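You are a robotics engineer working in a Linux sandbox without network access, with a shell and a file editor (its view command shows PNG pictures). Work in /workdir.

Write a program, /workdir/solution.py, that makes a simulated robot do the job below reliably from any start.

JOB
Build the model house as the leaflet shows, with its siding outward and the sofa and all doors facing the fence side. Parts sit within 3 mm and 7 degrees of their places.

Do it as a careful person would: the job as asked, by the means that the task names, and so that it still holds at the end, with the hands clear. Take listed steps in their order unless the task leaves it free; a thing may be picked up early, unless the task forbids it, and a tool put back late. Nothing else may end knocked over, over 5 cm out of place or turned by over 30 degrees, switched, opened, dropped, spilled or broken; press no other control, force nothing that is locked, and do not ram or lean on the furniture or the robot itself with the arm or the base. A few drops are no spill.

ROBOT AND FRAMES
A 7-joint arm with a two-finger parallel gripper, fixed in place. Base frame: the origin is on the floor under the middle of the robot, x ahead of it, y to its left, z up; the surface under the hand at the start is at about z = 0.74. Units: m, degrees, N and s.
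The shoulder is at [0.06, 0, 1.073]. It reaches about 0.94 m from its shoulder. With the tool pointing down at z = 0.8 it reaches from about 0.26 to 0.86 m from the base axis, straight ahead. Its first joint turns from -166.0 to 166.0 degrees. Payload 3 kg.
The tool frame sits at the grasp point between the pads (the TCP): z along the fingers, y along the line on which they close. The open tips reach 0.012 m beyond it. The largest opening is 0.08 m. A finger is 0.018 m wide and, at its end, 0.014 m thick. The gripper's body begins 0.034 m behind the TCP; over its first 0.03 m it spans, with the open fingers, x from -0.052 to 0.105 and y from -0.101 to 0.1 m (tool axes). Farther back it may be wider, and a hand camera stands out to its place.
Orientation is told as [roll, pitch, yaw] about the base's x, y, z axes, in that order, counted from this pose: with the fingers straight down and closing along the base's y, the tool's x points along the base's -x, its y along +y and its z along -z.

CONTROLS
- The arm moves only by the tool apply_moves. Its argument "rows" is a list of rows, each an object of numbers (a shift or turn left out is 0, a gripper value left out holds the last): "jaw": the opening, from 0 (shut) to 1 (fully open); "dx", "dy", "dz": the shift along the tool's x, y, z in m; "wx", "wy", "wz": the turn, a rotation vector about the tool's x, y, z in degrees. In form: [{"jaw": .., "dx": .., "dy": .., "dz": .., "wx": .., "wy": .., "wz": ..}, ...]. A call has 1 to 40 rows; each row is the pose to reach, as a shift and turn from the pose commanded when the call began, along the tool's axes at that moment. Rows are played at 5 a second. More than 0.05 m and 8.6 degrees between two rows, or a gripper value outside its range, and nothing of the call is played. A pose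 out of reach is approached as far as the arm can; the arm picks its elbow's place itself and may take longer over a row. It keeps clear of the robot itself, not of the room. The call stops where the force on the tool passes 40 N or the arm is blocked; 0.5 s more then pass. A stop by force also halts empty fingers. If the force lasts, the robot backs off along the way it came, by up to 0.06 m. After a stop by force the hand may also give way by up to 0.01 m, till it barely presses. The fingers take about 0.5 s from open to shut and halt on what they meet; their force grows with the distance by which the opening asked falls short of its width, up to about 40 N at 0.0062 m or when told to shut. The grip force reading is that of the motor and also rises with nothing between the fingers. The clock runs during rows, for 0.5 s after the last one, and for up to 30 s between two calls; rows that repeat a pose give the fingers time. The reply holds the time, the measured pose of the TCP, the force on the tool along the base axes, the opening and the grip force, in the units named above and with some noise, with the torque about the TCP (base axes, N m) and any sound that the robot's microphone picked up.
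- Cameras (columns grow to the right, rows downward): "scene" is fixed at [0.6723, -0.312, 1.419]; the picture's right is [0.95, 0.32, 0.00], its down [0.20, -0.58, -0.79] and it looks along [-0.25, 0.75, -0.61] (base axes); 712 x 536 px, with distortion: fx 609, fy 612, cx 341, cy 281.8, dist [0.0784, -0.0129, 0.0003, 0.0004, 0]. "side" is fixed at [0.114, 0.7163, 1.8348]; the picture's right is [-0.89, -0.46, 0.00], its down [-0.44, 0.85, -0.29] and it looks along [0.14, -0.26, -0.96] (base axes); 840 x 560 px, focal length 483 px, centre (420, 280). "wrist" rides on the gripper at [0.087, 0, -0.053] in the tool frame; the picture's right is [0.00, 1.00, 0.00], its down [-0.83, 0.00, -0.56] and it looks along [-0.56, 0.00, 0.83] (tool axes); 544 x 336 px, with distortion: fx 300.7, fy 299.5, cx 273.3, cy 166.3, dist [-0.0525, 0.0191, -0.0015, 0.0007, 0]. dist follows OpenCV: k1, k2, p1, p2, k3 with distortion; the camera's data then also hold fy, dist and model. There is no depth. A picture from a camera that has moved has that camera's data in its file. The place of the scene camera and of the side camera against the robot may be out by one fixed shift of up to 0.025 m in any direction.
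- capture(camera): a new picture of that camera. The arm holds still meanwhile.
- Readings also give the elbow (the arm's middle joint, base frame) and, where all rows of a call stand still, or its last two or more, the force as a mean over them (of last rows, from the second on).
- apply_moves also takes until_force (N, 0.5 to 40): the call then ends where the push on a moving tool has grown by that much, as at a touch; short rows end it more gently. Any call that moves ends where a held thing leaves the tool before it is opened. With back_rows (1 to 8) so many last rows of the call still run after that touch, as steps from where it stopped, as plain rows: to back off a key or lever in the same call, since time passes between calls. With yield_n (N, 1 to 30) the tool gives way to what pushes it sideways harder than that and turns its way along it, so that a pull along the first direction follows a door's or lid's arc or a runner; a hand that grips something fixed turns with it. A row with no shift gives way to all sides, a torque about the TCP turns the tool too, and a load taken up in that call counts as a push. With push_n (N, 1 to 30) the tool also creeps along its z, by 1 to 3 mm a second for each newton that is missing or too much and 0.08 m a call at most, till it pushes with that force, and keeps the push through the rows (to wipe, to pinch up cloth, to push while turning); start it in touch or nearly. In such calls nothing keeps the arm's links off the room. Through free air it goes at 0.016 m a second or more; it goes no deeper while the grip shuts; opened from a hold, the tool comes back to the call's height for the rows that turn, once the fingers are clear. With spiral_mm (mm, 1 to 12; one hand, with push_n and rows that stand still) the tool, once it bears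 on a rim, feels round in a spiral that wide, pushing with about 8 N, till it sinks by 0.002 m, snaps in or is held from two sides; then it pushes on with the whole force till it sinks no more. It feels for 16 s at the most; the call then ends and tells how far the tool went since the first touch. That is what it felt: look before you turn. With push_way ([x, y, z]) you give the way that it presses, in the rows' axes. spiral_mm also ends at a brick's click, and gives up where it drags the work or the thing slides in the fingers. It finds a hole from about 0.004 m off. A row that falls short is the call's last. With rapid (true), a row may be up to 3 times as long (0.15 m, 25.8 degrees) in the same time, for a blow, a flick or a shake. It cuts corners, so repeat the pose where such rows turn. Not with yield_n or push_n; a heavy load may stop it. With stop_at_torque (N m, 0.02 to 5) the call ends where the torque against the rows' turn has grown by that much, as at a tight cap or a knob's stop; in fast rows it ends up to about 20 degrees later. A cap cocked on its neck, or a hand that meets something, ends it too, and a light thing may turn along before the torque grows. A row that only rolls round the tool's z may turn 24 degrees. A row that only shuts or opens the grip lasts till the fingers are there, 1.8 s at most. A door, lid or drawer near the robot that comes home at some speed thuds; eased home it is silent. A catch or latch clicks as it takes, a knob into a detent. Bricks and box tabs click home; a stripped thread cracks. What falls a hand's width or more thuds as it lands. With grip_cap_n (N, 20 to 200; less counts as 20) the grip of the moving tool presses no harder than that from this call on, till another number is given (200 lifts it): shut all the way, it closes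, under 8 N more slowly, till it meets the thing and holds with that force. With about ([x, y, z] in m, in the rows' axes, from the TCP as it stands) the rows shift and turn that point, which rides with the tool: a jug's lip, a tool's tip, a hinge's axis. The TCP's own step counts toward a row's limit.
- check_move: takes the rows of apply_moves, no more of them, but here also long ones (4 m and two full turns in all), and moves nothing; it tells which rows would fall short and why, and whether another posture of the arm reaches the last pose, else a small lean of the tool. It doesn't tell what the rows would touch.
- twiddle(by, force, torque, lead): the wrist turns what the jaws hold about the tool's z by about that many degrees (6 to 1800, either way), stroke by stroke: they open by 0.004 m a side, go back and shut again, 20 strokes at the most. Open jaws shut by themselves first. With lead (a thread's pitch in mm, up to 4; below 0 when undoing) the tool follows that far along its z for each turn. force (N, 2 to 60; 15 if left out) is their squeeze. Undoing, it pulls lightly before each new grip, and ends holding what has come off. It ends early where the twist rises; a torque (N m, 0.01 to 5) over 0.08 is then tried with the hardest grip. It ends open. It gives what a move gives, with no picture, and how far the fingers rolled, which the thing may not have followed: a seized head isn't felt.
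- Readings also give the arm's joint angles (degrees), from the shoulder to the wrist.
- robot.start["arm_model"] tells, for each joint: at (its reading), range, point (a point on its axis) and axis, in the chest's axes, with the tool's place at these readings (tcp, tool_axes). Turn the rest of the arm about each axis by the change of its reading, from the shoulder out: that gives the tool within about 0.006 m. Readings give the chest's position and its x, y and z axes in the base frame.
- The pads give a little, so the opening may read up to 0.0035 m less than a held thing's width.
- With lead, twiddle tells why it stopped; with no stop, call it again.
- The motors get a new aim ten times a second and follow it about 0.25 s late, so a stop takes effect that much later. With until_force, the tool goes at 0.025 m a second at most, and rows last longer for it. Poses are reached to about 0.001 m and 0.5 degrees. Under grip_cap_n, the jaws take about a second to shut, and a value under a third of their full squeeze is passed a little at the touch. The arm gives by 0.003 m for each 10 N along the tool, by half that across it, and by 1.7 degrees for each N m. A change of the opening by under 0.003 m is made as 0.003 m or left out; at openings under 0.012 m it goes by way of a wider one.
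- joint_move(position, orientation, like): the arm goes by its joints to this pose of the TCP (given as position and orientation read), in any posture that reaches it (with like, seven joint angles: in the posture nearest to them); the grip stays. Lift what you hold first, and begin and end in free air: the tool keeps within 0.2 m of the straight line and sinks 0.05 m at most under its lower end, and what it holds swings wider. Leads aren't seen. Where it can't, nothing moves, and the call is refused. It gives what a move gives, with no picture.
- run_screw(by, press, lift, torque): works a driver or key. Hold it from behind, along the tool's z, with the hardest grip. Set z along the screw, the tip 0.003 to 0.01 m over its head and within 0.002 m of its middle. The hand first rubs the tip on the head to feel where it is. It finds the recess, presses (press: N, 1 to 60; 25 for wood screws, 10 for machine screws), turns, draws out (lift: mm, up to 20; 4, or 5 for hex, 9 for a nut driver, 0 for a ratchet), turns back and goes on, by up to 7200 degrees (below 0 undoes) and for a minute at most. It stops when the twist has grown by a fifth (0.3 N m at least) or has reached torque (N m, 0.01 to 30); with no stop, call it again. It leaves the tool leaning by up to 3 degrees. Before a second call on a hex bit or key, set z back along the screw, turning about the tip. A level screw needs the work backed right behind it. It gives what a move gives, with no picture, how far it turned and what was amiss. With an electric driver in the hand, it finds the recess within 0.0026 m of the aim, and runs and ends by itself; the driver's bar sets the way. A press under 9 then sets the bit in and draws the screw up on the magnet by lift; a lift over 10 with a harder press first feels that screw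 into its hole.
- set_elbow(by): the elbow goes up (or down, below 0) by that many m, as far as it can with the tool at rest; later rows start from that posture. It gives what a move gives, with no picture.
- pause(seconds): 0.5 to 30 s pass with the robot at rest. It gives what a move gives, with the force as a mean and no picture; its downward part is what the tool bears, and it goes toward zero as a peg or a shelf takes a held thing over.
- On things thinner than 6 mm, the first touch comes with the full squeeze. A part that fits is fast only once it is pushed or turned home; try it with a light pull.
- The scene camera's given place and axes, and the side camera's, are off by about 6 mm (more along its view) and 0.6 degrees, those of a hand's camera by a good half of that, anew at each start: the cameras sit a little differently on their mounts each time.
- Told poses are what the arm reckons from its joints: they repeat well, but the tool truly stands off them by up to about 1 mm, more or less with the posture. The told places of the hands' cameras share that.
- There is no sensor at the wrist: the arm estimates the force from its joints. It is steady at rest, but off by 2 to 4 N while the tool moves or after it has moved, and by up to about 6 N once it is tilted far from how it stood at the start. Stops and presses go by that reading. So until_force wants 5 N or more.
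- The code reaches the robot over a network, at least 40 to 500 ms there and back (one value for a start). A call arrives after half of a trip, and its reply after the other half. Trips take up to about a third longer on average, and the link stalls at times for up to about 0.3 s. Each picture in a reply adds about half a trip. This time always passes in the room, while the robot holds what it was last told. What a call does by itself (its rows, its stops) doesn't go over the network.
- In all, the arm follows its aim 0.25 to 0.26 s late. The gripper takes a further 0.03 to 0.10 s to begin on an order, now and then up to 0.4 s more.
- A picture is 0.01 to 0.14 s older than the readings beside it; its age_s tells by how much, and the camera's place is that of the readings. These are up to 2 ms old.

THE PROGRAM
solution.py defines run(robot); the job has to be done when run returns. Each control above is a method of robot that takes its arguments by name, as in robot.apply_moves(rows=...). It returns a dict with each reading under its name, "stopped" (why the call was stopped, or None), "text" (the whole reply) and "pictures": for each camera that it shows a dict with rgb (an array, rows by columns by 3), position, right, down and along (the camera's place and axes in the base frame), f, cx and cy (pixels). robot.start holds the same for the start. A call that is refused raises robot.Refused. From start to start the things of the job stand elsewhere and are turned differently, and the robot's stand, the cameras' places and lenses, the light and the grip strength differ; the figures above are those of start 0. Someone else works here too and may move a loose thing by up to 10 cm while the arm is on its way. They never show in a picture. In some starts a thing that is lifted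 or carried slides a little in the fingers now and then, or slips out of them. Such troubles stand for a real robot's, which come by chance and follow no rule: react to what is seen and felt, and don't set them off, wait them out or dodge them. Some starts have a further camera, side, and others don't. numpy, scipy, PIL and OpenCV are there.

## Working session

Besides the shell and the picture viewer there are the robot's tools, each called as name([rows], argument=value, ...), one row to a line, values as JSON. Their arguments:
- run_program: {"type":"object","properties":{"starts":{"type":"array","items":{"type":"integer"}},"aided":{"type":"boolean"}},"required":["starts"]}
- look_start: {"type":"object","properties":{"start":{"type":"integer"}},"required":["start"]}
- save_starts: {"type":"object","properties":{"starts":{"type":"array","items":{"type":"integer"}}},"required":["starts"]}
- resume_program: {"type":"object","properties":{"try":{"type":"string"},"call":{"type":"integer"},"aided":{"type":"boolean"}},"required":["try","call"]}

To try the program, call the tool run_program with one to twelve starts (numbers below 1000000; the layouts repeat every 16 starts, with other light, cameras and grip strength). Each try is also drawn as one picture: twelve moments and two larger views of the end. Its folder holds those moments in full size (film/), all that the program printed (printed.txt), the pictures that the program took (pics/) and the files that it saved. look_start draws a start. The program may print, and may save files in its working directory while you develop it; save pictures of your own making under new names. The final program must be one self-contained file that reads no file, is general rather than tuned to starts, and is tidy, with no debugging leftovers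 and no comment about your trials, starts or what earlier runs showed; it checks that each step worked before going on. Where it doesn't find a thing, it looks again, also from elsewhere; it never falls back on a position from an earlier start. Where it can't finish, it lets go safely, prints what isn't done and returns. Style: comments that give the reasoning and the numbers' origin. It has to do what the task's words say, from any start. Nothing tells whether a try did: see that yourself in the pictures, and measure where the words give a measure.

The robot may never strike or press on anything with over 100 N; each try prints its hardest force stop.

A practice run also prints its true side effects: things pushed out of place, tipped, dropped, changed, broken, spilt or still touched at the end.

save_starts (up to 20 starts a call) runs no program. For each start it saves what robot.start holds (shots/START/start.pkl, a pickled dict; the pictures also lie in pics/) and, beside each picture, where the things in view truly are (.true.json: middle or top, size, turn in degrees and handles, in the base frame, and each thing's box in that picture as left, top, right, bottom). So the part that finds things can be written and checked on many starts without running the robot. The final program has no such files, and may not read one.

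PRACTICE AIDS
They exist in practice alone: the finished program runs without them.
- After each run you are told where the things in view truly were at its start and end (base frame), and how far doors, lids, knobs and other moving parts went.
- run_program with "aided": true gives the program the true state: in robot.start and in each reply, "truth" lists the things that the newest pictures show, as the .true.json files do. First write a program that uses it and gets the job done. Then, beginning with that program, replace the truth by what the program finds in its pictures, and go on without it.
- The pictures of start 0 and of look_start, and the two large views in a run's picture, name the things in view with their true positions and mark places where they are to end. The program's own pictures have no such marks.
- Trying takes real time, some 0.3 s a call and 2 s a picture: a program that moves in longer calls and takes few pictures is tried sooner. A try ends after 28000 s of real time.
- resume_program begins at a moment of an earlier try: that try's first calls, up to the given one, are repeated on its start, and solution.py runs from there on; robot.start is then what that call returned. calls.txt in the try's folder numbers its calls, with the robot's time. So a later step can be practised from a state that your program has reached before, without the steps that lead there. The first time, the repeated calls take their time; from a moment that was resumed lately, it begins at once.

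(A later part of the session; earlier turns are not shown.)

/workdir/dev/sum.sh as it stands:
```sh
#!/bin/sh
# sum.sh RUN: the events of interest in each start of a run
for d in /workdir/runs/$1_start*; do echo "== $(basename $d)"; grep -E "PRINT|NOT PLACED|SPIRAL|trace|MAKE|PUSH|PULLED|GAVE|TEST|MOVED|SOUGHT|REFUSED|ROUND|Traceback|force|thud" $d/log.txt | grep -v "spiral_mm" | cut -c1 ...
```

```bash
cd /workdir; sh dev/sum.sh 040 170
```

```text
== 040_start261
[39 132s cpu75] PRINT sofa: it isn't where it was
[49 150s cpu94]   trace sofa e0.85 p0.75 [0.466 0.053 0.753] up [-0.02 -0.01  1.  ] vs truth [-0.7 -0.6  0. ] yaw -0.0 tilt 0
[58 187s cpu112]   trace sofa e0.86 p0.75 [0.466 0.053 0.753] up [-0. -0.  1.] vs truth [-0.8 -0.9  0. ] yaw 0.4 tilt 0
[75 244s cpu114]   SPIRAL [-0.4 -1.2 -4.8] 0.6 1.1 4.8 0.1 0.0 -0.3
[388 972s cpu300]   SPIRAL [-1.   1.  -7.3] 2.6 -0.0 7.0 0.1 0.7 2.1
[403 1032s cpu337] PRINT The house is built.
== 040_start262
[80 207s cpu86]   call apply_moves {'grip_cap_n': 20} stopped: stopped in row 1: the force on the tool passed its limit at 40 N (the readings are from after the stop); th
[150 354s cpu110]   see_held e0.76 p0.57 -0.8 0.0 -5.2 0.0 -1.3 -0.2 MOVED vs truth [ 0.2  1.5 -1.8] yaw -0.2 tilt 1
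[238 559s cpu165]   see_held e0.69 p0.64 0.7 0.0 -1.2 0.2 -0.5 0.1 MOVED vs truth [ 0.5 -0.4  1.1] yaw -0.5 tilt 1
[376 898s cpu270] PRINT The house is built.
== 040_start263
[233 551s cpu156]   see_held e0.60 p0.67 0.6 -0.1 5.9 -0.2 -2.2 0.0 MOVED vs truth [-0.2  0.5  1.7] yaw -0.4 tilt 1
[368 874s cpu282] PRINT The house is built.
== 040_start264
[349 932s cpu281]   SPIRAL [-0.3 -0.8 -8. ] -2.5 0.8 7.6 -0.3 0.3 0.0
[364 989s cpu313] PRINT The house is built.
== 040_start265
[47 149s cpu73]   SPIRAL [ 0.1  0.2 -5. ] 0.1 -0.2 5.0 0.1 -0.4 -0.2
[105 260s cpu89]   see_held e0.77 p0.74 -1.5 -0.0 13.0 -0.1 -3.8 0.2 MOVED vs truth [1.5 0.1 2.5] yaw -0.2 tilt 0
[110 285s cpu90]   SPIRAL [-0.8  2.  -1. ] 0.6 2.1 1.0 0.0 -0.2 0.8
[116 309s cpu92]   SPIRAL [ 3.1 -0.6 -0.8] -3.1 -0.8 0.7 -0.4 -0.2 0.6
[122 334s cpu94]   SPIRAL [ 2.6  1.4 -0.4] -2.7 1.2 0.3 0.2 0.0 -0.5
[128 358s cpu96]   SPIRAL [ 2.2  1.6 -0.4] -2.3 1.5 0.4 0.2 -0.1 -0.7
[133 363s cpu98] PRINT right wall: it doesn't go in
[134 369s cpu101] PRINT right wall: it slipped out of the fingers
[142 383s cpu125]   trace wall 3 e0.88 p0.76 [0.427 0.251 0.762] up [-0.    1.   -0.01] vs truth [-0.3 -0.1 -1.5] yaw 0.2 tilt 90
[151 425s cpu141]   trace wall 3 e0.86 p0.75 [0.427 0.252 0.762] up [ 0.  1. -0.] vs truth [-0.5 -0.1 -1.5] yaw 0.2 tilt 90
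[163 468s cpu146]   see_held e0.73 p0.72 -5.5 0.1 4.0 0.5 7.9 -0.1 MOVED vs truth [-0.3  0.4 -0.5] yaw 1.4 tilt 90
[244 670s cpu182]   NOT PLACED wall 4 e0.86 p0.40 v2 back-0.44 5.1 0.1 -0.1 0.5 -0.2 0.1 vs truth [ 0.  -4.7 -1.7] yaw -0.0 tilt 0
[244 670s cpu182] PRINT window wall: it doesn't seem to sit right
[253 692s cpu200]   trace wall 4 e0.92 p0.72 [0.426 0.098 0.786] up [-0.    0.01  1.  ] vs truth [ 0.1  0.3 -1.1] yaw -0.1 tilt 0
[262 728s cpu218]   trace wall 4 e0.93 p0.69 [0.426 0.098 0.787] up [-0.    0.01  1.  ] vs truth [ 0.   0.1 -0.7] yaw -0.1 tilt 0
[455 1208s cpu323] PRINT right fence: it slipped out of the fingers
[463 1221s cpu339]   trace fence 2 e0.79 p0.70 [0.406 0.463 0.752] up [-0.01 -0.85 -0.53] vs truth [-0.1 -0.4 -0.6] yaw 0.3 tilt 122
[472 1256s cpu355]   trace fence 2 e0.77 p0.71 [0.405 0.463 0.751] up [-0.   -0.85 -0.53] vs truth [-0.5 -0.3 -1. ] yaw 0.3 tilt 122
[484 1314s cpu374]   see_held e0.38 p0.91 1.2 -0.1 -2.0 0.0 13.4 0.1 MOVED vs truth [-1.9 -1.   3.6] yaw -0.3 tilt 176
[492 1332s cpu376]   NOT PLACED fence 2 e0.30 p0.82 v2 back-0.17 -0.5 -1.9 -2.0 1.2 -0.1 1.0 vs truth [-14.3 -13.   17.4] yaw -0.1 tilt 90
[501 1353s cpu398]   trace fence 2 e0.80 p0.91 [ 0.423 -0.283  0.743] up [ 0.   -1.   -0.04] vs truth [0.2 0.6 0.4] yaw 0.1 tilt 90
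[510 1393s cpu418]   trace fence 2 e0.77 p0.88 [ 0.423 -0.283  0.742] up [-0.   -1.   -0.01] vs truth [ 0.2  0.6 -0.1] yaw -0.0 tilt 90
[608 1707s cpu530] PRINT The house is built.
== 040_start266
[198 499s cpu145] PRINT attic floor: it slipped out of the fingers
[209 515s cpu163]   trace attic floor e0.59 p0.85 [ 0.582 -0.145  0.762] up [ 0.09 -0.08  0.99] vs truth [ 0.1  0.4 -0.5] yaw 0.4 tilt 7
[220 554s cpu183]   trace attic floor e0.60 p0.78 [ 0.582 -0.146  0.763] up [ 0.1  -0.08  0.99] vs truth [-0.   0.1 -0. ] yaw 0.4 tilt 7
[279 710s cpu211]   see_held e0.65 p0.77 0.2 -0.0 -1.3 -0.2 -0.4 0.0 MOVED vs truth [-1.   0.4  1.4] yaw 0.2 tilt 0
[376 943s cpu275]   see_held e0.71 p0.69 -0.1 0.0 5.5 -0.0 0.3 0.1 MOVED vs truth [-0.8 -0.3 -0.4] yaw 0.2 tilt 0
[415 1038s cpu303] PRINT The house is built.
```

```bash
cd /workdir; ls runs/040_start265 | head -20; sed -n '/^\[9[5-9] /,/^\[135 /p' runs/040_start265/log.txt | cut -c1-170; grep -B8 -A6 "passed its limit" runs/040_start262/log.txt | cut -c1-260
```

```text
calls.log
calls.txt
film
film.png
log.txt
pics
printed.txt
solution.py
st
[98 247s cpu88]   see_part e0.89 p0.86 -0.1 0.2 -0.1 0.4 -0.2 -0.2 vs truth [ 0.2 -0.2 -0.9] yaw 0.1 tilt 0
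[100 252s cpu88]   push10 ok at-end [0.2 0.8 0.5] F [-0.1 -0.7  1.2]
[103 256s cpu88]   taken w 5.0 off 0.7 0.0 0.5 0.0 0.1 0.0
[105 260s cpu89]   see_held e0.77 p0.74 -1.5 -0.0 13.0 -0.1 -3.8 0.2 MOVED vs truth [1.5 0.1 2.5] yaw -0.2 tilt 0
[105 260s cpu89]   see_stand base e0.91 p0.86 0.1 0.4 0.8 -0.1 -0.0 0.0
[107 265s cpu89]   push5 ok at-end [-0.5 -0.1  0.5] F [ 0.5 -0.3  0.9]
[108 267s cpu89]   push5 STOP at-end [-0.1  0.  10.9] F [-0.4 -0.1 -0.1]
[109 267s cpu90]   see_held e0.81 p0.75 -0.1 0.0 -0.1 0.0 0.6 -0.0  vs truth [1.9 0.6 2.3] yaw -0.0 tilt 4
[109 267s cpu90]   see_stand base e0.95 p0.86 -0.1 -0.0 0.0 -0.0 -0.0 -0.0
[110 285s cpu90]   SPIRAL [-0.8  2.  -1. ] 0.6 2.1 1.0 0.0 -0.2 0.8
[111 285s cpu91]   see_held e0.65 p0.73 -1.0 0.1 -0.1 0.3 0.6 -0.4  vs truth [3.8 0.6 1.4] yaw 0.5 tilt 6
[111 285s cpu91]   see_stand base e0.91 p0.88 0.2 0.0 -0.0 -0.0 0.0 0.0
[113 289s cpu91]   push5 ok at-end [-0.4  0.3 -1.5] F [0.  0.7 1. ]
[114 291s cpu91]   push5 STOP at-end [-0.2  0.1 10.5] F [-0.9  0.5  2.6]
[115 291s cpu92]   see_held e0.78 p0.74 0.2 0.1 -0.1 0.0 0.4 0.2  vs truth [3.5 0.7 2. ] yaw 0.1 tilt 5
[115 291s cpu92]   see_stand base e0.88 p0.88 -0.2 0.3 0.2 0.0 -0.0 -0.0
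[116 309s cpu92]   SPIRAL [ 3.1 -0.6 -0.8] -3.1 -0.8 0.7 -0.4 -0.2 0.6
[117 309s cpu93]   see_held e0.76 p0.71 -0.2 -0.0 -0.1 -0.0 0.7 -0.0  vs truth [3.5 0.4 2.3] yaw -0.5 tilt 6
[117 309s cpu93]   see_stand base e0.93 p0.87 -0.1 -0.4 -0.1 0.0 0.0 0.0
[119 314s cpu93]   push5 ok at-end [ 0.3 -0.6 -0.9] F [-1.2  0.1  0.3]
[120 316s cpu94]   push5 STOP at-end [ 0.6 -0.9 10.5] F [-0.7  0.8  1.1]
[121 316s cpu94]   see_held e0.76 p0.71 0.1 -0.1 -0.0 -0.2 0.2 0.2  vs truth [ 2.9 -0.4  2. ] yaw -0.1 tilt 5
[121 316s cpu94]   see_stand base e0.87 p0.88 0.2 0.1 -0.1 -0.1 -0.0 -0.0
[122 334s cpu94]   SPIRAL [ 2.6  1.4 -0.4] -2.7 1.2 0.3 0.2 0.0 -0.5
[123 334s cpu95]   see_held e0.76 p0.69 -0.2 0.0 -0.1 0.0 0.7 -0.0  vs truth [ 3.2 -0.1  2.7] yaw 0.4 tilt 6
[123 334s cpu95]   see_stand base e0.90 p0.88 -0.0 -0.1 0.1 0.0 0.0 0.0
[125 338s cpu95]   push5 ok at-end [ 0.2 -0.3 -1.1] F [0.4 0.3 1.3]
[126 339s cpu95]   push5 STOP at-end [ 0.3 -0.3 10.8] F [-0.3  0.1  0.7]
[127 339s cpu96]   see_held e0.74 p0.69 0.1 -0.0 -0.0 -0.0 0.4 -0.0  vs truth [3.2 0.3 2.4] yaw -0.5 tilt 5
[127 339s cpu96]   see_stand base e0.87 p0.87 0.1 0.1 0.1 -0.0 -0.0 -0.0
[128 358s cpu96]   SPIRAL [ 2.2  1.6 -0.4] -2.3 1.5 0.4 0.2 -0.1 -0.7
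[129 358s cpu97]   see_held e0.75 p0.70 -0.1 0.1 -0.0 0.2 0.7 -0.0  vs truth [3.2 0.7 3. ] yaw 0.2 tilt 6
[129 358s cpu97]   see_stand base e0.88 p0.87 -0.1 0.2 -0.0 0.0 0.0 -0.0
[131 362s cpu97]   push5 ok at-end [-0.5  0.4 -1.4] F [0.2 1.4 0.7]
[132 363s cpu97]   push5 STOP at-end [-0.6  0.1 11.1] F [-0.2  0.5  0.7]
[133 363s cpu98]   see_held e0.78 p0.69 0.2 -0.0 -0.0 -0.0 0.3 -0.0  vs truth [3.1 0.7 2.7] yaw -0.3 tilt 5
[133 363s cpu98]   see_stand base e0.87 p0.83 0.2 0.1 -0.1 -0.0 -0.0 0.0
[133 363s cpu98] PRINT right wall: it doesn't go in
[133 363s cpu101]   TO rack [  0. -22.] up [0. 0. 1.] lean -0
[134 369s cpu101]   call apply_moves {} stopped: stopped in row 6: the held thing left the tool; the commanded pose is now the measured one [] F [-0.3, -0.7, 0.3] w 0.0 j
[134 369s cpu101] PRINT right wall: it slipped out of the fingers
[142 383s cpu102]   see_stand base e0.87 p0.86 -1.0 -0.4 -0.0 0.1 0.1 -0.1
[142 383s cpu102]   see_stand rack e0.86 p0.91 2.6 1.1 -0.2 0.0 0.1 0.7
[142 383s cpu125]   trace wall 3 e0.88 p0.76 [0.427 0.251 0.762] up [-0.    1.   -0.01] vs truth [-0.3 -0.1 -1.5] yaw 0.2 tilt 90
[151 425s cpu141]   trace wall 3 e0.86 p0.75 [0.427 0.252 0.762] up [ 0.  1. -0.] vs truth [-0.5 -0.1 -1.5] yaw 0.2 tilt 90
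[151 425s cpu144] TAKE wall 3 c14.2 w70 a22 at [-27.  13.  27.] lean -20 j7 -181 up [-0.  1.  0.]
[155 451s cpu145]   see_part e0.91 p0.54 0.3 -0.4 0.1 0.2 -0.1 0.1 vs truth [-1.  -0.3 -1.4] yaw 0.1 tilt 90
[157 456s cpu145]   push10 ok at-end [0.6 0.3 0.6] F [-0.7 -0.3  0.8]
[160 460s cpu145]   taken w 69.1 off -0.4 0.0 0.8 -0.0 0.1 0.0
[160 460s cpu145]   TO None [ 500. -145.] up [-1.  0.  0.] lean 70
[163 468s cpu146]   see_held e0.73 p0.72 -5.5 0.1 4.0 0.5 7.9 -0.1 MOVED vs truth [-0.3  0.4 -0.5] yaw 1.4 tilt 90
[165 473s cpu146]   push5 ok at-end [-0.3 -0.2 -0. ] F [-3.   0.4 -0.2]
[166 475s cpu146]   push5 STOP at-end [-0.2 -0.4  2.4] F [-3.2  2.   0.7]
[171 482s cpu148]   PLACED wall 3 e0.83 p0.78 v2 back-0.06 1.1 0.3 1.0 -0.6 -0.2 0.2 vs truth [-0.8 -0.3 -1.5] yaw 41.0 tilt 90
[171 482s cpu151] TAKE wall 3 c6.3 w6 a256 at [ 0.  0. 53.] lean 50 j7 29 up [-1.  0.  0.]
[172 488s cpu151]   call set_elbow {'by': 0.2} stopped: None [] F [-0.8, 0.1, 0.1] w 0.0798 j [11.8, 11.1, -48.3, 134.0, 7.3, 39.2, 93.8] 
[178 506s cpu152]   see_part e0.82 p0.70 0.9 -0.1 0.6 -0.5 0.0 0.1 vs truth [-0.5  0.3 -1.2] yaw -89.4 tilt 90
[180 511s cpu152]   push10 ok at-end [-0.1  0.4 -0. ] F [-1.3  1.5  2. ]
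[183 515s cpu152]   taken w 6.1 off -0.1 0.0 -0.2 0.0 0.2 0.0
[183 515s cpu152]   TO base [-12.  35.] up [0. 0. 1.] lean -40
[186 525s cpu153]   see_held e0.83 p0.69 0.7 -0.0 -0.1 -0.1 -0.3 0.1  vs truth [-1.1  0.1 -0.9] yaw -0.3 tilt 0
[186 525s cpu153]   see_stand base e0.90 p0.72 0.3 -0.4 -0.5 0.0 0.1 0.2
[188 530s cpu153]   push5 ok at-end [0.4 0.1 0.4] F [-1.8 -0.5  0.5]
[189 533s cpu153]   push5 STOP at-end [-0.1  0.2  3. ] F [-2.3 -0.6  1.4]
[194 540s cpu153]   see_stand base e0.93 p0.88 -0.1 0.6 -0.2 -0.0 -0.1 -0.2
[194 540s cpu156]   PLACED wall 3 e0.83 p0.55 v2 back-0.43 -0.5 0.1 0.2 -0.0 0.1 0.1 vs truth [-0.5  0.2 -1. ] yaw -0.1 tilt 0
[202 558s cpu156]   see_stand base e0.93 p0.90 -0.3 -0.3 0.5 0.0 0.0 0.0
[202 558s cpu158]   PLACED sofa e0.87 p0.67 v4 back-0.33 0.2 -0.6 0.1 -0.8 0.4 0.3 vs truth [-0.6 -0.9 -0.6] yaw 0.1 tilt 0
[202 558s cpu160]   PLACED heater e0.81 p0.45 v4 back-0.01 -0.4 0.5 0.5 0.2 -0.1 0.0 vs truth [-0.9 -0.2  0.2] yaw 0.0 tilt 0
[202 558s cpu164]   PLACED wall 2 e0.76 p0.79 v4 back-0.62 0.2 -0.3 0.1 -0.2 -0.1 -0.3 vs truth [ 0.1 -0.8 -0.8] yaw -0.5 tilt 0
[202 558s cpu167]   PLACED wall 3 e0.90 p0.75 v4 back-0.52 -0.3 0.2 0.2 -0.1 -0.2 0.1 vs truth [-0.  -0.1 -0.9] yaw -0.1 tilt 0
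[202 558s cpu169] TAKE wall 1 c0.4 w6 a256 at [ 0.  0. 57.] lean -0 j7 -47 up [-0.  0.  1.]
[207 581s cpu170]   see_part e0.92 p0.85 -3.6 -0.6 0.1 0.7 -0.3 -0.9 vs truth [ 0.2 -0.3 -0.7] yaw 0.1 tilt 0
[209 586s cpu170]   push10 ok at-end [0.1 0.3 0. ] F [-0.1  0.3  1.8]
[212 591s cpu170]   taken w 6.1 off 0.3 0.0 0.0 0.0 0.2 0.0
[215 597s cpu171]   see_held e0.78 p0.77 -0.4 -0.1 -0.1 -0.1 -0.2 0.0  vs truth [-0.4 -0.3 -1. ] yaw -0.3 tilt 5
[215 597s cpu171]   see_stand base e0.93 p0.78 0.7 -0.2 0.2 -0.1 -0.1 0.0
[217 606s cpu171]   push5 ok at-end [ 0.4 -0.2 -0.6] F [-1.   0.5  1.6]
[218 610s cpu172]   push5 STOP at-end [-0.2  0.1  1.9] F [-0.2 -0.1  1.6]
[224 622s cpu172]   see_stand base e0.94 p0.72 -0.4 -0.0 -0.5 0.1 0.2 0.1
[224 622s cpu176]   PLACED wall 1 e0.94 p0.75 v2 back-0.45 -0.1 0.6 -0.3 0.3 -0.1 -0.2 vs truth [-0.7 -0.6 -1.3] yaw -0.3 tilt 0
[224 622s cpu177] TAKE wall 4 c0.6 w6 a256 at [ 0.  0. 57.] lean -0 j7 -54 up [-0.  0.  1.]
[229 638s cpu179]   see_part e0.94 p0.81 -1.9 -0.8 -0.2 0.4 -0.3 -0.8 vs truth [-0.2  0.4 -1.2] yaw 0.1 tilt 0
[231 644s cpu179]   push10 ok at-end [ 0.6  0.  -0.2] F [-0.5  0.8  1.3]
[234 648s cpu179]   taken w 6.1 off -0.1 0.0 -0.2 0.0 0.1 0.0
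[236 652s cpu180]   see_held e0.77 p0.57 -0.1 -0.0 0.0 -0.0 -0.2 0.0  vs truth [-0.2  0.2 -1.1] yaw -0.0 tilt 4
[236 652s cpu180]   see_stand base e0.89 p0.84 0.0 0.6 -0.1 0.0 -0.2 -0.0
[238 660s cpu180]   push5 ok at-end [-0.1 -0.1  0.2] F [-1.4  0.8  1.2]
[239 663s cpu180]   push5 STOP at-end [0.2 0.2 3. ] F [-0.8  0.2  0.2]
[244 670s cpu180]   see_stand base e0.91 p0.61 -0.1 -0.3 -0.4 -0.2 0.1 0.0
[244 670s cpu182]   NOT PLACED wall 4 e0.86 p0.40 v2 back-0.44 5.1 0.1 -0.1 0.5 -0.2 0.1 vs truth [ 0.  -4.7 -1.7] yaw -0.0 tilt 0
[244 670s cpu182] PRINT window wall: it doesn't seem to sit right
[253 692s cpu183]   see_stand base e0.89 p0.75 0.1 -0.2 0.7 0.2 0.0 -0.0
[253 692s cpu183]   see_stand rack e0.79 p0.77 -0.6 0.1 -0.2 0.0 -0.1 0.1
[253 692s cpu200]   trace wall 4 e0.92 p0.72 [0.426 0.098 0.786] up [-0.    0.01  1.  ] vs truth [ 0.1  0.3 -1.1] yaw -0.1 tilt 0
[262 728s cpu218]   trace wall 4 e0.93 p0.69 [0.426 0.098 0.787] up [-0.    0.01  1.  ] vs truth [ 0.   0.1 -0.7] yaw -0.1 tilt 0
[271 765s cpu219]   see_stand base e0.93 p0.80 -0.1 -0.0 -0.0 -0.1 -0.0 -0.0
[271 765s cpu220]   PLACED sofa e0.84 p0.34 v4 back-0.38 0.3 -0.5 0.2 0.2 0.1 0.2 vs truth [-0.6 -0.8 -0.7] yaw 0.1 tilt 0
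[271 765s cpu221]   PLACED heater e0.83 p0.36 v4 back-0.02 -0.3 0.2 0.3 0.0 -0.3 -0.3 vs truth [-0.8 -0.1 -0.2] yaw -0.0 tilt 0
[271 765s cpu223]   PLACED wall 2 e0.86 p0.69 v4 back-0.54 0.4 -0.3 -0.1 -0.0 -0.3 -0.0 vs truth [ 0.1 -0.7 -1.1] yaw -0.2 tilt 0
[271 765s cpu225]   PLACED wall 3 e0.90 p0.68 v4 back-0.46 -0.4 0.4 0.1 0.2 -0.0 0.1 vs truth [-0.2 -1.  -1.2] yaw -0.0 tilt 0
[271 765s cpu228]   PLACED wall 1 e0.81 p0.82 v4 back-0.76 -0.2 -0.1 -0.0 -0.2 -0.1 -0.2 vs truth [-0.4 -0.8 -0.9] yaw -0.4 tilt 0
[271 765s cpu231]   PLACED wall 4 e0.94 p0.60 v4 back-0.69 0.5 0.1 0.0 0.3 0.1 0.1 vs truth [-0.3 -0.1 -0.9] yaw -0.1 tilt 0
[271 765s cpu232] TAKE garage c1.0 w66 a256 at [ 0.  0. 35.] lean -0 j7 -149 up [0. 0. 1.]
[275 788s cpu234]   see_part e0.87 p0.80 0.0 0.5 -0.6 -0.2 0.0 -0.2 vs truth [-0.3 -0.3 -1.1] yaw -0.1 tilt 0
[277 793s cpu234]   push10 ok at-end [ 0.1 -0.1  0.4] F [-1.   1.4  1.5]
[280 797s cpu234]   taken w 66.1 off -0.1 0.0 0.4 0.0 -0.1 0.0
[282 801s cpu235]   see_held e0.79 p0.49 -0.3 0.1 -0.6 -0.1 -0.1 -0.0  vs truth [-0.  -0.3 -0. ] yaw -0.4 tilt 1
[282 801s cpu235]   see_stand base e0.89 p0.84 0.2 0.4 0.1 0.0 -0.1 0.1
[284 806s cpu235]   push5 ok at-end [ 0.3  0.4 -0. ] F [-1.9  1.   0. ]
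[285 809s cpu235]   push5 STOP at-end [-0.2 -0.1  3. ] F [-1.   0.3  1.7]
[290 816s cpu235]   see_stand base e0.90 p0.80 0.2 0.1 -0.2 -0.0 -0.1 0.0
[290 816s cpu237]   PLACED garage e0.90 p0.73 v2 back-0.15 -0.5 0.3 0.1 0.3 0.0 0.0 vs truth [-0.3  0.2 -0.6] yaw -0.1 tilt 0
[298 831s cpu238]   see_stand base e0.92 p0.75 -0.4 -0.3 0.2 0.0 0.2 -0.1
[298 831s cpu239]   PLACED sofa e0.84 p0.32 v4 back-0.42 0.2 -0.7 0.2 -0.1 0.2 0.3 vs truth [-0.5 -0.9 -0.5] yaw 0.1 tilt 0
[298 831s cpu240]   PLACED heater e0.83 p0.36 v4 back-0.03 -0.4 0.3 0.1 0.2 -0.1 -0.2 vs truth [-0.8 -0.1 -0.2] yaw 0.0 tilt 0
[298 831s cpu244]   PLACED wall 2 e0.85 p0.66 v4 back-0.51 0.4 -0.3 -0.2 0.0 -0.0 -0.1 vs truth [ 0.2 -0.7 -1. ] yaw -0.3 tilt 0
[298 831s cpu247]   PLACED wall 3 e0.92 p0.67 v4 back-0.47 -0.3 0.3 -0.0 -0.0 -0.0 0.0 vs truth [-0.2 -1.  -1.2] yaw -0.2 tilt 0
[298 831s cpu249]   PLACED wall 1 e0.82 p0.82 v4 back-0.77 -0.1 -0.1 -0.1 -0.2 -0.1 -0.2 vs truth [-0.4 -0.8 -0.8] yaw -0.4 tilt 0
[298 831s cpu252]   PLACED wall 4 e0.94 p0.60 v4 back-0.69 0.4 0.1 0.1 0.3 -0.1 0.1 vs truth [-0.3 -0.  -0.7] yaw -0.1 tilt 0
[298 831s cpu255]   PLACED garage e0.89 p0.69 v4 back-0.10 -0.6 0.4 -0.2 0.1 0.1 -0.2 vs truth [-0.4 -0.1 -1.2] yaw -0.3 tilt 0
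[298 831s cpu256] TAKE attic floor c1.1 w50 a168 at [ 0.  0. 24.] lean -0 j7 -9 up [0. 0. 1.]
[302 860s cpu256]   call set_elbow {'by': 0.2} stopped: None [] F [-1.4, 1.0, 0.3] w 0.08 j [44.6, 9.5, -45.1, 137.4, 5.1, 36.0, 86.4] 
[304 864s cpu258]   see_part e0.74 p0.88 0.3 -0.1 -0.2 -0.0 0.1 0.0 vs truth [-0.   0.5 -0.8] yaw 0.4 tilt 0
[306 869s cpu258]   push10 ok at-end [0.  0.3 0.1] F [-1.5  0.   0.5]
[309 873s cpu258]   taken w 49.8 off 0.0 0.0 0.1 0.0 -0.2 -0.0
[311 876s cpu259]   see_held e0.73 p0.84 -0.4 0.0 -0.2 -0.1 0.4 -0.1  vs truth [ 0.1 -0.1 -0.5] yaw -0.1 tilt 0
[311 876s cpu259]   see_stand base e0.89 p0.83 0.8 0.3 -0.1 -0.0 -0.1 0.2
[313 881s cpu259]   push5 ok at-end [-0.  -0.   0.1] F [-1.2 -0.3  0. ]
[314 884s cpu260]   push5 STOP at-end [-0.1  0.3  2.9] F [-0.9  0.3  0.6]
[319 891s cpu260]   see_stand base e0.89 p0.87 -0.5 -0.1 0.1 0.0 -0.1 -0.2
[319 891s cpu263]   PLACED attic floor e0.76 p0.85 v2 back-0.01 -0.5 -0.0 0.3 -0.5 0.0 0.2 vs truth [-0.3 -0.  -0.7] yaw 0.0 tilt 0
[319 891s cpu264] TAKE garage roof c1.8 w72 a144 at [ 0.  0. 11.] lean 10 j7 14 up [0. 0. 1.]
[322 900s cpu264]   call set_elbow {'by': 0.2} stopped: None [] F [-0.4, 1.4, 0.4] w 0.0797 j [12.8, -1.8, -58.2, 156.2, 4.9, 23.8, -77.3] 
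[324 904s cpu265]   see_part e0.84 p0.88 0.4 -0.1 -0.4 -0.0 0.0 -0.2 vs truth [-0.3  0.1 -0.6] yaw 0.2 tilt 0
[326 909s cpu265]   push10 ok at-end [-0.2 -0.   0.1] F [-1.7  0.7  1.9]
[329 912s cpu265]   taken w 71.4 off -0.1 0.0 0.1 -0.0 -0.1 0.0
[329 912s cpu265]   TO garage [0. 0.] up [0. 0. 1.] lean 10
[330 914s cpu265]   call set_elbow {'by': 0.2} stopped: None [] F [-1.0, 0.4, -0.6] w 0.0714 j [-4.1, 18.3, -32.2, 144.5, 27.8, 32.0, 2.0] 
[332 918s cpu267]   see_held e0.78 p0.79 0.0 -0.0 0.1 0.0 -0.3 -0.0  vs truth [-0.2 -0.1 -1.5] yaw -0.2 tilt 0
[332 918s cpu267]   see_stand base e0.88 p0.89 0.0 -0.4 0.4 -0.2 0.2 0.1
[334 923s cpu267]   push5 ok at-end [-0.2  0.3  0.5] F [-0.2  0.3  0.7]
[335 926s cpu267]   push5 STOP at-end [ 0.4 -0.3  3.1] F [-1.5  0.6 -0.1]
[341 938s cpu267]   see_stand base e0.94 p0.84 -0.2 -0.1 -0.2 -0.0 0.1 -0.0
[341 938s cpu270]   PLACED garage roof e0.75 p0.56 v2 back-0.01 -0.3 -1.0 1.2 -0.4 0.3 0.4 vs truth [ 0.3 -0.4 -0.3] yaw 0.3 tilt 0
[341 938s cpu271] TAKE house roof c1.7 w12 a224 at [-8.  0. 54.] lean -0 j7 -108 up [0. 0. 1.]
[345 949s cpu272]   see_part e0.77 p0.72 -0.0 0.5 0.6 -0.5 0.1 -0.4 vs truth [-0.1 -0.7  0.3] yaw -0.1 tilt 0
[347 954s cpu272]   push10 ok at-end [ 0.1  0.7 -0.2] F [ 0.2 -0.8  1.9]
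[350 958s cpu272]   taken w 11.8 off 0.7 0.0 -0.2 0.0 0.1 0.0
[353 965s cpu274]   see_held e0.71 p0.80 0.1 0.1 -0.6 0.3 0.6 0.1  vs truth [-0.5  0.9  0.9] yaw 0.0 tilt 0
[353 965s cpu274]   see_stand base e0.84 p0.50 0.4 0.4 0.3 0.2 -0.2 0.1
[355 970s cpu274]   push5 ok at-end [-0.1  0.2  0.5] F [-1.4  0.8 -1.3]
[356 975s cpu274]   push5 STOP at-end [-0.2 -0.1  3.9] F [-0.2  0.4  2. ]
[362 987s cpu274]   see_stand base e0.93 p0.85 -0.6 -0.6 -0.8 0.0 0.2 -0.0
[362 987s cpu278]   PLACED house roof e0.74 p0.82 v2 back-0.07 -1.0 0.4 1.1 0.6 0.6 0.6 vs truth [ 0.2 -0.5  0.2] yaw 0.6 tilt 0
[362 987s cpu281] TAKE pool c4.9 w50 a56 at [-3.  0. 22.] lean 10 j7 1 up [0. 0. 1.]
[367 1005s cpu281]   see_part e0.81 p0.85 0.2 -0.1 -0.2 -0.1 -0.2 -1.1 vs truth [-0.7 -0.3 -0.6] yaw -0.0 tilt 0
[369 1009s cpu281]   push10 ok at-end [-0.1 -0.4  0.1] F [-0.6 -0.3 -0.9]
[372 1013s cpu281]   taken w 48.3 off -0.3 0.0 0.0 -0.0 0.1 0.0
[372 1013s cpu281]   TO base [124.  52.] up [0. 0. 1.] lean 10
[374 1017s cpu282]   see_held e0.65 p0.73 1.0 -0.0 -0.0 0.0 -1.7 -0.0  vs truth [-0.4 -0.3  0.4] yaw -0.0 tilt 0
[374 1017s cpu282]   see_stand base e0.85 p0.82 0.5 0.5 0.5 0.0 -0.2 -0.1
[376 1021s cpu282]   push5 ok at-end [0.2 0.3 0.3] F [-0.9 -0.3  0.3]
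[377 1023s cpu282]   push5 STOP at-end [0.2 0.1 4.3] F [-0.1 -0.8  0.6]
[382 1030s cpu283]   see_stand base e0.87 p0.90 0.1 -0.1 0.3 -0.1 0.2 -0.0
[382 1030s cpu284]   PLACED pool e0.91 p0.91 v2 back+0.00 0.1 -0.0 -0.0 -0.0 -0.2 -0.2 vs truth [-0.7 -0.2 -1. ] yaw -0.0 tilt 0
[382 1030s cpu286] TAKE doghouse c1.0 w28 a256 at [ 0.  0. 19.] lean -0 j7 94 up [0. 0. 1.]
[388 1050s cpu287]   see_part e0.83 p0.66 0.0 0.3 -0.2 0.0 -0.0 -0.5 vs truth [-0.1 -0.4 -0.7] yaw -0.3 tilt 0
[390 1055s cpu287]   push10 ok at-end [ 0.  -0.2 -0.2] F [0.  0.6 0.5]
[393 1059s cpu287]   taken w 28.0 off 0.1 0.0 -0.2 0.0 -0.0 0.0
[396 1066s cpu288]   see_held e0.63 p0.42 -0.5 -0.0 0.0 -0.0 -0.1 -0.0  vs truth [ 0.1  0.  -0.4] yaw -0.3 tilt 0
[396 1066s cpu288]   see_stand base e0.91 p0.79 -0.2 0.0 -0.2 0.2 -0.2 0.1
[398 1071s cpu288]   push5 ok at-end [-0.5  0.2  0.3] F [-0.3  0.   0.6]
[399 1074s cpu288]   push5 STOP at-end [-0.3  0.3  2.4] F [-1.4 -0.4  0.8]
[404 1080s cpu288]   see_stand base e0.93 p0.91 0.0 0.4 -0.1 -0.1 0.1 -0.1
[404 1080s cpu289]   PLACED doghouse e0.86 p0.49 v2 back-0.12 0.1 -0.2 -0.1 -0.4 -0.4 0.6 vs truth [-0.  -0.6 -1.1] yaw 0.5 tilt 0
[404 1080s cpu291] TAKE chimney c3.2 w17 a63 at [ 4.  0. 48.] lean 20 j7 9 up [0. 0. 1.]
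[408 1093s cpu291]   call set_elbow {'by': 0.2} stopped: None [] F [0.0, 0.3, 0.2] w 0.08 j [26.7, -13.0, -48.9, 164.0, -22.8, 38.4, -180.1] 
[411 1100s cpu292]   see_part e0.78 p0.71 0.2 0.2 -0.0 0.0 0.0 5.5 vs truth [0.1 0.2 0.1] yaw 2.8 tilt 0
[413 1105s cpu292]   push10 ok at-end [-0.3 -0.4  0.3] F [-0.8  0.5  0.7]
[416 1109s cpu292]   taken w 16.3 off -0.0 0.0 0.3 0.0 -0.2 0.0
[416 1109s cpu292]   TO house roof [52.  0.] up [0. 0. 1.] lean 20
[418 1112s cpu292]   see_held e0.71 p0.54 0.3 -0.0 0.2 0.0 -0.5 -0.0  vs truth [ 0.1 -0.8 -0.3] yaw -0.2 tilt 0
[418 1112s cpu292]   see_stand base e0.87 p0.82 -0.0 -0.7 -0.0 -0.0 -0.1 0.1
[420 1117s cpu292]   push5 ok at-end [-0.1  0.5 -0.4] F [-0.2  0.3  1. ]
[421 1122s cpu293]   push5 STOP at-end [-0.3  0.4  2.8] F [-1.3 -0.7  1.4]
[426 1128s cpu293]   see_stand base e0.90 p0.91 -0.2 0.4 -0.1 0.1 0.1 -0.1
[426 1128s cpu293]   PLACED chimney e0.80 p0.52 v2 back-0.03 0.2 0.1 -0.8 0.1 0.4 -0.0 vs truth [ 0.2 -0.7 -1.3] yaw 0.4 tilt 0
[426 1128s cpu307] TAKE fence 2 c0.3 w4 a256 at [ 0.  0. 19.] lean -0 j7 -60 up [-0.  0.  1.]
[430 1150s cpu308]   see_part e0.83 p0.83 -0.2 -1.1 0.1 1.1 -0.2 -1.1 vs truth [-0.5 -0.5 -0.8] yaw 0.3 tilt 0
[432 1155s cpu308]   push10 ok at-end [-0.2  0.2  0. ] F [-0.7  1.1 -0.2]
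[435 1159s cpu308]   taken w 5.0 off 0.3 0.0 0.0 0.0 -0.0 0.0
[435 1159s cpu308]   TO rack [  0. -68.] up [0. 0. 1.] lean -0
[437 1162s cpu310]   see_held e0.63 p0.80 -0.1 0.1 0.1 0.0 -0.4 0.3  vs truth [-0.4 -0.3 -0.8] yaw -0.1 tilt 0
[437 1162s cpu310]   see_stand rack e0.93 p0.81 -3.0 0.0 0.1 -0.1 -0.1 0.0
[439 1167s cpu310]   push5 ok at-end [0.1 0.2 0.1] F [0.2 0.8 0.1]
[440 1170s cpu310]   push5 STOP at-end [0.4 0.4 2.3] F [-0.1  1.2  1.2]
[445 1177s cpu310]   see_stand rack e0.79 p0.83 -0.9 0.1 -0.5 0.1 -0.1 -0.2
[445 1177s cpu313]   PLACED fence 2 e0.85 p0.83 v2 back+0.01 -0.5 0.0 -0.2 1.2 -0.4 0.9 vs truth [ 0.2 -0.3 -1.5] yaw -0.0 tilt 0
[445 1177s cpu322] TAKE fence 2 c6.3 w76 a35 at [ 0.  4. 33.] lean -0 j7 45 up [-0. -0.  1.]
[449 1197s cpu323]   see_part e0.83 p0.83 -0.5 -0.1 -0.0 0.7 -0.4 0.8 vs truth [ 0.4  0.1 -1.4] yaw -0.1 tilt 0
[451 1202s cpu323]   push10 ok at-end [ 0.2 -0.3 -0.3] F [-1.   0.1  0.3]
[454 1206s cpu323]   taken w 75.4 off 0.1 0.0 -0.3 -0.0 0.1 0.0
[455 1208s cpu323]   call apply_moves {} stopped: stopped in row 5: the held thing left the tool; the commanded pose is now the measured one [] F [-0.6, -0.6, -0.2] w 0.0
[455 1208s cpu323] PRINT right fence: it slipped out of the fingers
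[463 1221s cpu324]   see_stand base e0.87 p0.92 -0.2 0.1 1.1 -0.1 0.1 0.0
[463 1221s cpu326]   see_stand rack e0.72 p0.84 1.1 -0.0 0.7 -0.0 0.1 -0.1
[463 1221s cpu339]   trace fence 2 e0.79 p0.70 [0.406 0.463 0.752] up [-0.01 -0.85 -0.53] vs truth [-0.1 -0.4 -0.6] yaw 0.3 tilt 122
[472 1256s cpu355]   trace fence 2 e0.77 p0.71 [0.405 0.463 0.751] up [-0.   -0.85 -0.53] vs truth [-0.5 -0.3 -1. ] yaw 0.3 tilt 122
[472 1256s cpu371] TAKE fence 2 c6.8 w76 a78 at [ 0. -4.  5.] lean -8 j7 -144 up [-0.   -0.85 -0.53]
[476 1294s cpu372]   see_part e0.78 p0.64 0.1 0.1 0.1 0.0 0.0 -0.1 vs truth [-0.4 -0.4 -1. ] yaw 0.4 tilt 122
[478 1299s cpu372]   push10 ok at-end [-0.4  0.6 -0.4] F [-0.7  0.2  0.6]
[481 1303s cpu372]   taken w 75.5 off 0.2 0.0 -0.4 0.0 -0.1 0.0
[481 1303s cpu372]   TO None [ 450. -170.] up [ 0.  0. -1.] lean 50
[484 1314s cpu374]   see_held e0.38 p0.91 1.2 -0.1 -2.0 0.0 13.4 0.1 MOVED vs truth [-1.9 -1.   3.6] yaw -0.3 tilt 176
[486 1319s cpu374]   push5 STOP at-end [-0.1 -0.9  2.8] F [-1.1  1.9  0.6]
[492 1332s cpu376]   NOT PLACED fence 2 e0.30 p0.82 v2 back-0.17 -0.5 -1.9 -2.0 1.2 -0.1 1.0 vs truth [-14.3 -13.   17.4] yaw -0.1 tilt 90
[501 1353s cpu378]   see_stand base e0.65 p0.64 0.4 -1.3 -1.3 0.1 -0.3 -0.5
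[501 1353s cpu379]   see_stand rack e0.00 p0.50 0.0 0.0 0.1 -0.0 0.1 -0.0
[501 1353s cpu398]   trace fence 2 e0.80 p0.91 [ 0.423 -0.283  0.743] up [ 0.   -1.   -0.04] vs truth [0.2 0.6 0.4] yaw 0.1 tilt 90
[510 1393s cpu418]   trace fence 2 e0.77 p0.88 [ 0.423 -0.283  0.742] up [-0.   -1.   -0.01] vs truth [ 0.2  0.6 -0.1] yaw -0.0 tilt 90
[510 1393s cpu431] TAKE fence 2 c17.1 w36 a8 at [20. 14. 10.] lean -20 j7 -176 up [-0. -1. -0.]
[514 1430s cpu433]   see_part e0.79 p0.80 0.2 0.2 0.1 -0.0 0.0 -0.1 vs truth [-0.2  0.8 -0.4] yaw -0.1 tilt 90
[516 1435s cpu433]   push10 ok at-end [ 0.5 -0.   0.2] F [-0.8  0.5  1.1]
[519 1439s cpu433]   taken w 35.0 off -0.2 0.0 0.3 0.0 -0.1 0.0
[519 1439s cpu433]   TO None [ 450. -170.] up [1. 0. 0.] lean 70
[522 1449s cpu434]   see_held e0.77 p0.78 -0.2 -0.1 -0.2 -0.1 0.1 -0.0  vs truth [-0.   0.3 -0.4] yaw 44.7 tilt 90
[524 1453s cpu434]   push5 ok at-end [ 0.   0.3 -0.4] F [-1.8  1.5  1. ]
[525 1455s cpu434]   push5 STOP at-end [ 0.1 -0.2  2.2] F [-1.8  2.7 -0.1]
[531 1467s cpu437]   PLACED fence 2 e0.72 p0.86 v2 back-0.00 2.4 1.3 -0.4 2.2 0.7 0.2 vs truth [-1.1  0.6  2.2] yaw 14.1 tilt 90
[531 1467s cpu451] TAKE fence 2 c6.9 w4 a256 at [29.  0. 19.] lean 60 j7 2 up [1. 0. 0.]
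[536 1498s cpu453]   see_part e0.83 p0.80 -0.7 0.4 0.8 0.3 0.1 0.2 vs truth [-0.3  0.2 -1.1] yaw 71.4 tilt 90
[538 1503s cpu453]   push10 ok at-end [0.1 0.4 0.5] F [-2.3  1.5 -0.4]
[541 1508s cpu453]   taken w 5.0 off -0.5 0.0 0.0 0.0 -0.2 0.0
[541 1508s cpu453]   TO rack [ 0. 68.] up [0. 0. 1.] lean -30
[543 1514s cpu454]   see_held e0.55 p0.65 0.7 -0.0 0.1 -0.0 -0.3 -0.0  vs truth [-0.5  1.2 -0.7] yaw 0.1 tilt 0
[543 1514s cpu454]   see_stand rack e0.78 p0.71 0.8 -0.2 -0.4 -0.0 0.1 -0.1
[545 1519s cpu454]   push5 ok at-end [-0.2  0.1 -0.2] F [-0.3  1.   0. ]
[546 1523s cpu454]   push5 STOP at-end [0.6 0.1 2.2] F [-0.7  0.7  1.7]
[551 1530s cpu456]   see_stand rack e0.62 p0.82 -0.9 0.2 0.4 0.2 -0.1 -0.7
[551 1530s cpu460]   PLACED fence 2 e0.80 p0.85 v2 back-0.02 1.2 -0.2 -1.3 -0.1 -0.1 1.6 vs truth [-0.1 -0.2 -1.6] yaw 0.8 tilt 0
[551 1530s cpu473] TAKE fence 2 c7.0 w76 a30 at [ 0.  7. 30.] lean -0 j7 38 up [0. 0. 1.]
[555 1556s cpu475]   see_part e0.84 p0.84 1.0 -0.0 -1.1 -0.2 0.3 0.9 vs truth [ 0.   0.1 -1.4] yaw 0.2 tilt 0
[557 1562s cpu475]   push10 ok at-end [-0.2  0.2  0.5] F [0.6 0.1 0.5]
[560 1566s cpu475]   taken w 75.4 off -0.1 0.0 0.5 0.0 0.1 -0.0
[563 1572s cpu476]   see_held e0.76 p0.68 -0.2 -0.1 -0.3 0.2 0.2 -0.1  vs truth [-0.3  0.1 -1. ] yaw 0.4 tilt 1
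[563 1572s cpu476]   see_stand base e0.93 p0.73 0.2 1.1 0.2 -0.1 0.2 0.5
[565 1577s cpu476]   push5 ok at-end [-0.1 -0.1 -0.2] F [0.2 0.6 0.7]
[566 1581s cpu476]   push5 STOP at-end [-0.2 -0.2  2.3] F [-0.1 -0.3  1.3]
[571 1588s cpu477]   see_stand base e0.91 p0.77 -0.0 0.1 -0.2 0.0 -0.1 -0.1
[571 1588s cpu480]   PLACED fence 2 e0.82 p0.38 v2 back+0.06 -0.1 -0.3 -0.3 -1.2 0.1 -0.4 vs truth [-0.4 -0.2 -1. ] yaw 0.4 tilt 0
[579 1606s cpu480]   see_stand base e0.91 p0.85 -0.4 -0.2 0.2 0.1 0.0 0.0
[579 1606s cpu483]   PLACED garage roof e0.81 p0.62 v4 back+0.00 -0.3 -0.7 1.0 -0.1 0.8 -0.0 vs truth [ 0.2 -0.5 -0.5] yaw -0.2 tilt 0
[579 1606s cpu488]   PLACED house roof e0.84 p0.82 v4 back-0.10 0.1 0.1 0.4 0.1 -0.2 -0.2 vs truth [-0.3 -0.7 -0. ] yaw 0.2 tilt 0
[579 1606s cpu489]   PLACED pool e0.89 p0.79 v4 back-0.00 0.2 0.3 -0.0 -0.1 -0.2 -1.2 vs truth [-0.8 -0.2 -1.3] yaw 0.0 tilt 0
[579 1606s cpu490]   PLACED doghouse e0.81 p0.49 v4 back-0.15 2.0 0.2 0.0 -0.2 -5.7 -0.0 vs truth [-0.1 -0.3 -1.3] yaw -0.2 tilt 0
[579 1606s cpu490]   PLACED chimney e0.80 p0.60 v4 back+0.01 0.0 -0.7 -0.5 -0.5 0.2 0.2 vs truth [ 0.1 -0.6 -0.6] yaw 0.6 tilt 0
[579 1606s cpu493]   PLACED fence 2 e0.79 p0.49 v4 back-0.07 -0.1 0.8 -0.4 2.0 -0.0 -0.4 vs truth [-1.1 -0.7 -1.2] yaw 0.4 tilt 0
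[579 1606s cpu499] TAKE fence 1 c8.5 w76 a32 at [ 0.  4. 33.] lean 10 j7 -139 up [0. 0. 1.]
[583 1633s cpu500]   see_part e0.81 p0.64 0.0 -0.6 -0.8 0.5 0.2 -0.8 vs truth [-0.9 -0.2 -1.2] yaw 0.1 tilt 0
[585 1638s cpu500]   push10 ok at-end [-0.3  0.  -0. ] F [ 0.9 -0.2  0.8]
[588 1642s cpu500]   taken w 75.4 off 0.3 0.0 0.0 0.0 0.1 0.0
[588 1642s cpu500]   TO base [-122.  -88.] up [0. 0. 1.] lean 10
[590 1646s cpu502]   see_held e0.75 p0.67 0.2 -0.0 -0.4 0.2 0.3 -0.0  vs truth [-0.4  0.1 -0.8] yaw -0.0 tilt 1
[590 1646s cpu502]   see_stand base e0.92 p0.72 0.5 0.2 -0.2 -0.0 -0.0 -0.1
[592 1651s cpu502]   push5 ok at-end [ 0.2 -0.2  0.8] F [ 0.3 -0.5  1.5]
[593 1654s cpu502]   push5 STOP at-end [0.5 0.  2.9] F [ 0.7 -0.7 -0.9]
[598 1661s cpu502]   see_stand base e0.91 p0.76 -0.0 0.0 0.1 0.1 -0.0 0.1
[598 1661s cpu505]   PLACED fence 1 e0.85 p0.41 v2 back-0.06 0.1 0.1 0.0 0.1 0.0 0.2 vs truth [-0.4  0.2 -1.1] yaw 0.0 tilt 0
[605 1678s cpu505]   call set_elbow {'by': 0.2} stopped: None [] F [0.8, -0.1, -0.8] w 0.08 j [47.0, -11.3, -34.7, 138.4, -10.8, 51.7, -82.6] 
[607 1682s cpu505]   see_stand base e0.90 p0.83 -0.6 -0.0 0.1 -0.1 0.1 0.0
[607 1682s cpu510]   PLACED garage roof e0.79 p0.64 v4 back-0.01 -0.2 -0.6 1.0 0.1 0.6 0.1 vs truth [ 0.2 -0.1 -0.4] yaw -0.0 tilt 0
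[607 1682s cpu517]   PLACED house roof e0.83 p0.82 v4 back-0.10 0.2 0.1 0.3 -0.1 -0.2 -0.3 vs truth [-0.4 -0.3 -0. ] yaw 0.2 tilt 0
[607 1682s cpu518]   PLACED pool e0.88 p0.80 v4 back-0.01 0.5 0.4 0.1 0.4 -0.8 -0.7 vs truth [-1.   0.2 -1.1] yaw -0.0 tilt 0
[607 1682s cpu519]   PLACED doghouse e0.79 p0.50 v4 back-0.14 2.0 0.5 0.1 0.4 -5.8 0.2 vs truth [-0.2 -0.1 -1.2] yaw 0.1 tilt 0
[607 1682s cpu521]   PLACED chimney e0.80 p0.62 v4 back-0.01 -0.1 -0.5 -0.5 -0.5 0.3 -0.4 vs truth [ 0.  -0.4 -0.5] yaw 0.1 tilt 0
[607 1682s cpu525]   PLACED fence 2 e0.79 p0.51 v4 back-0.07 0.1 0.7 -0.3 1.8 -0.4 -0.1 vs truth [-1.  -0.3 -1.1] yaw 0.8 tilt 0
[607 1682s cpu530]   PLACED fence 1 e0.74 p0.48 v4 back-0.01 0.5 1.6 -0.0 3.5 -1.1 -0.8 vs truth [-1.3  0.1 -0.6] yaw -0.9 tilt 0
[608 1707s cpu530] DONE 15 MB 412
[608 1707s cpu530] PRINT The house is built.
[608 1707s cpu530] END
[65 179s cpu83]   see_stand base e0.89 p0.86 0.0 -0.1 -0.0 -0.1 -0.1 0.0
[67 183s cpu83]   push5 ok at-end [0.3 0.3 0.5] F [ 2.1 -0.5  1. ]
[68 186s cpu83]   push5 STOP at-end [ 0.3 -0.3  2.4] F [1.2 0.1 0. ]
[73 193s cpu83]   see_stand base e0.90 p0.91 -0.0 0.0 0.0 -0.1 0.0 0.0
[73 193s cpu84]   PLACED heater e0.70 p0.47 v2 back+0.01 -0.4 -0.5 -0.2 -0.4 0.2 0.5 vs truth [ 0.5  0.2 -0.2] yaw 0.0 tilt 0
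[73 193s cpu85] TAKE wall 2 c0.5 w6 a256 at [ 0.  0. 57.] lean -0 j7 -31 up [0. 0. 1.]
[77 201s cpu86]   see_part e0.91 p0.76 0.0 -0.5 -0.3 -0.0 0.1 -0.0 vs truth [ 1.1 -0.3 -0.8] yaw 0.1 tilt 0
[79 206s cpu86]   push10 ok at-end [-0.5 -0.3 -0.5] F [ 3.3 -0.2  0.1]
[80 207s cpu86]   call apply_moves {'grip_cap_n': 20} stopped: stopped in row 1: the force on the tool passed its limit at 40 N (the readings are from after the stop); the commanded pose is now the measured one [] F [1.3, 1.8, -0.1] w 0.0056 j [32.4, 57.1, 36.
[82 210s cpu86]   taken w 5.6 off -0.3 0.0 -0.5 0.0 0.2 0.0
[84 214s cpu87]   see_held e0.62 p0.56 0.5 0.2 0.1 0.3 -0.1 0.0  vs truth [ 0.8 -1.2 -0.1] yaw -0.3 tilt 1
[84 214s cpu87]   see_stand base e0.89 p0.83 -0.5 -0.2 -0.1 0.1 0.2 -0.1
[86 218s cpu88]   push5 ok at-end [0.5 0.3 0.1] F [-0.3  0.6 -1. ]
[87 221s cpu88]   push5 STOP at-end [ 0.4 -0.2  3.1] F [ 2.4 -0.5 -1.6]
[91 226s cpu88]   call set_elbow {'by': 0.2} stopped: None [] F [1.1, 0.7, -1.7] w 0.0125 j [-27.0, 12.4, 42.8, 140.1, -16.5, 32.1, -149.3] 
```

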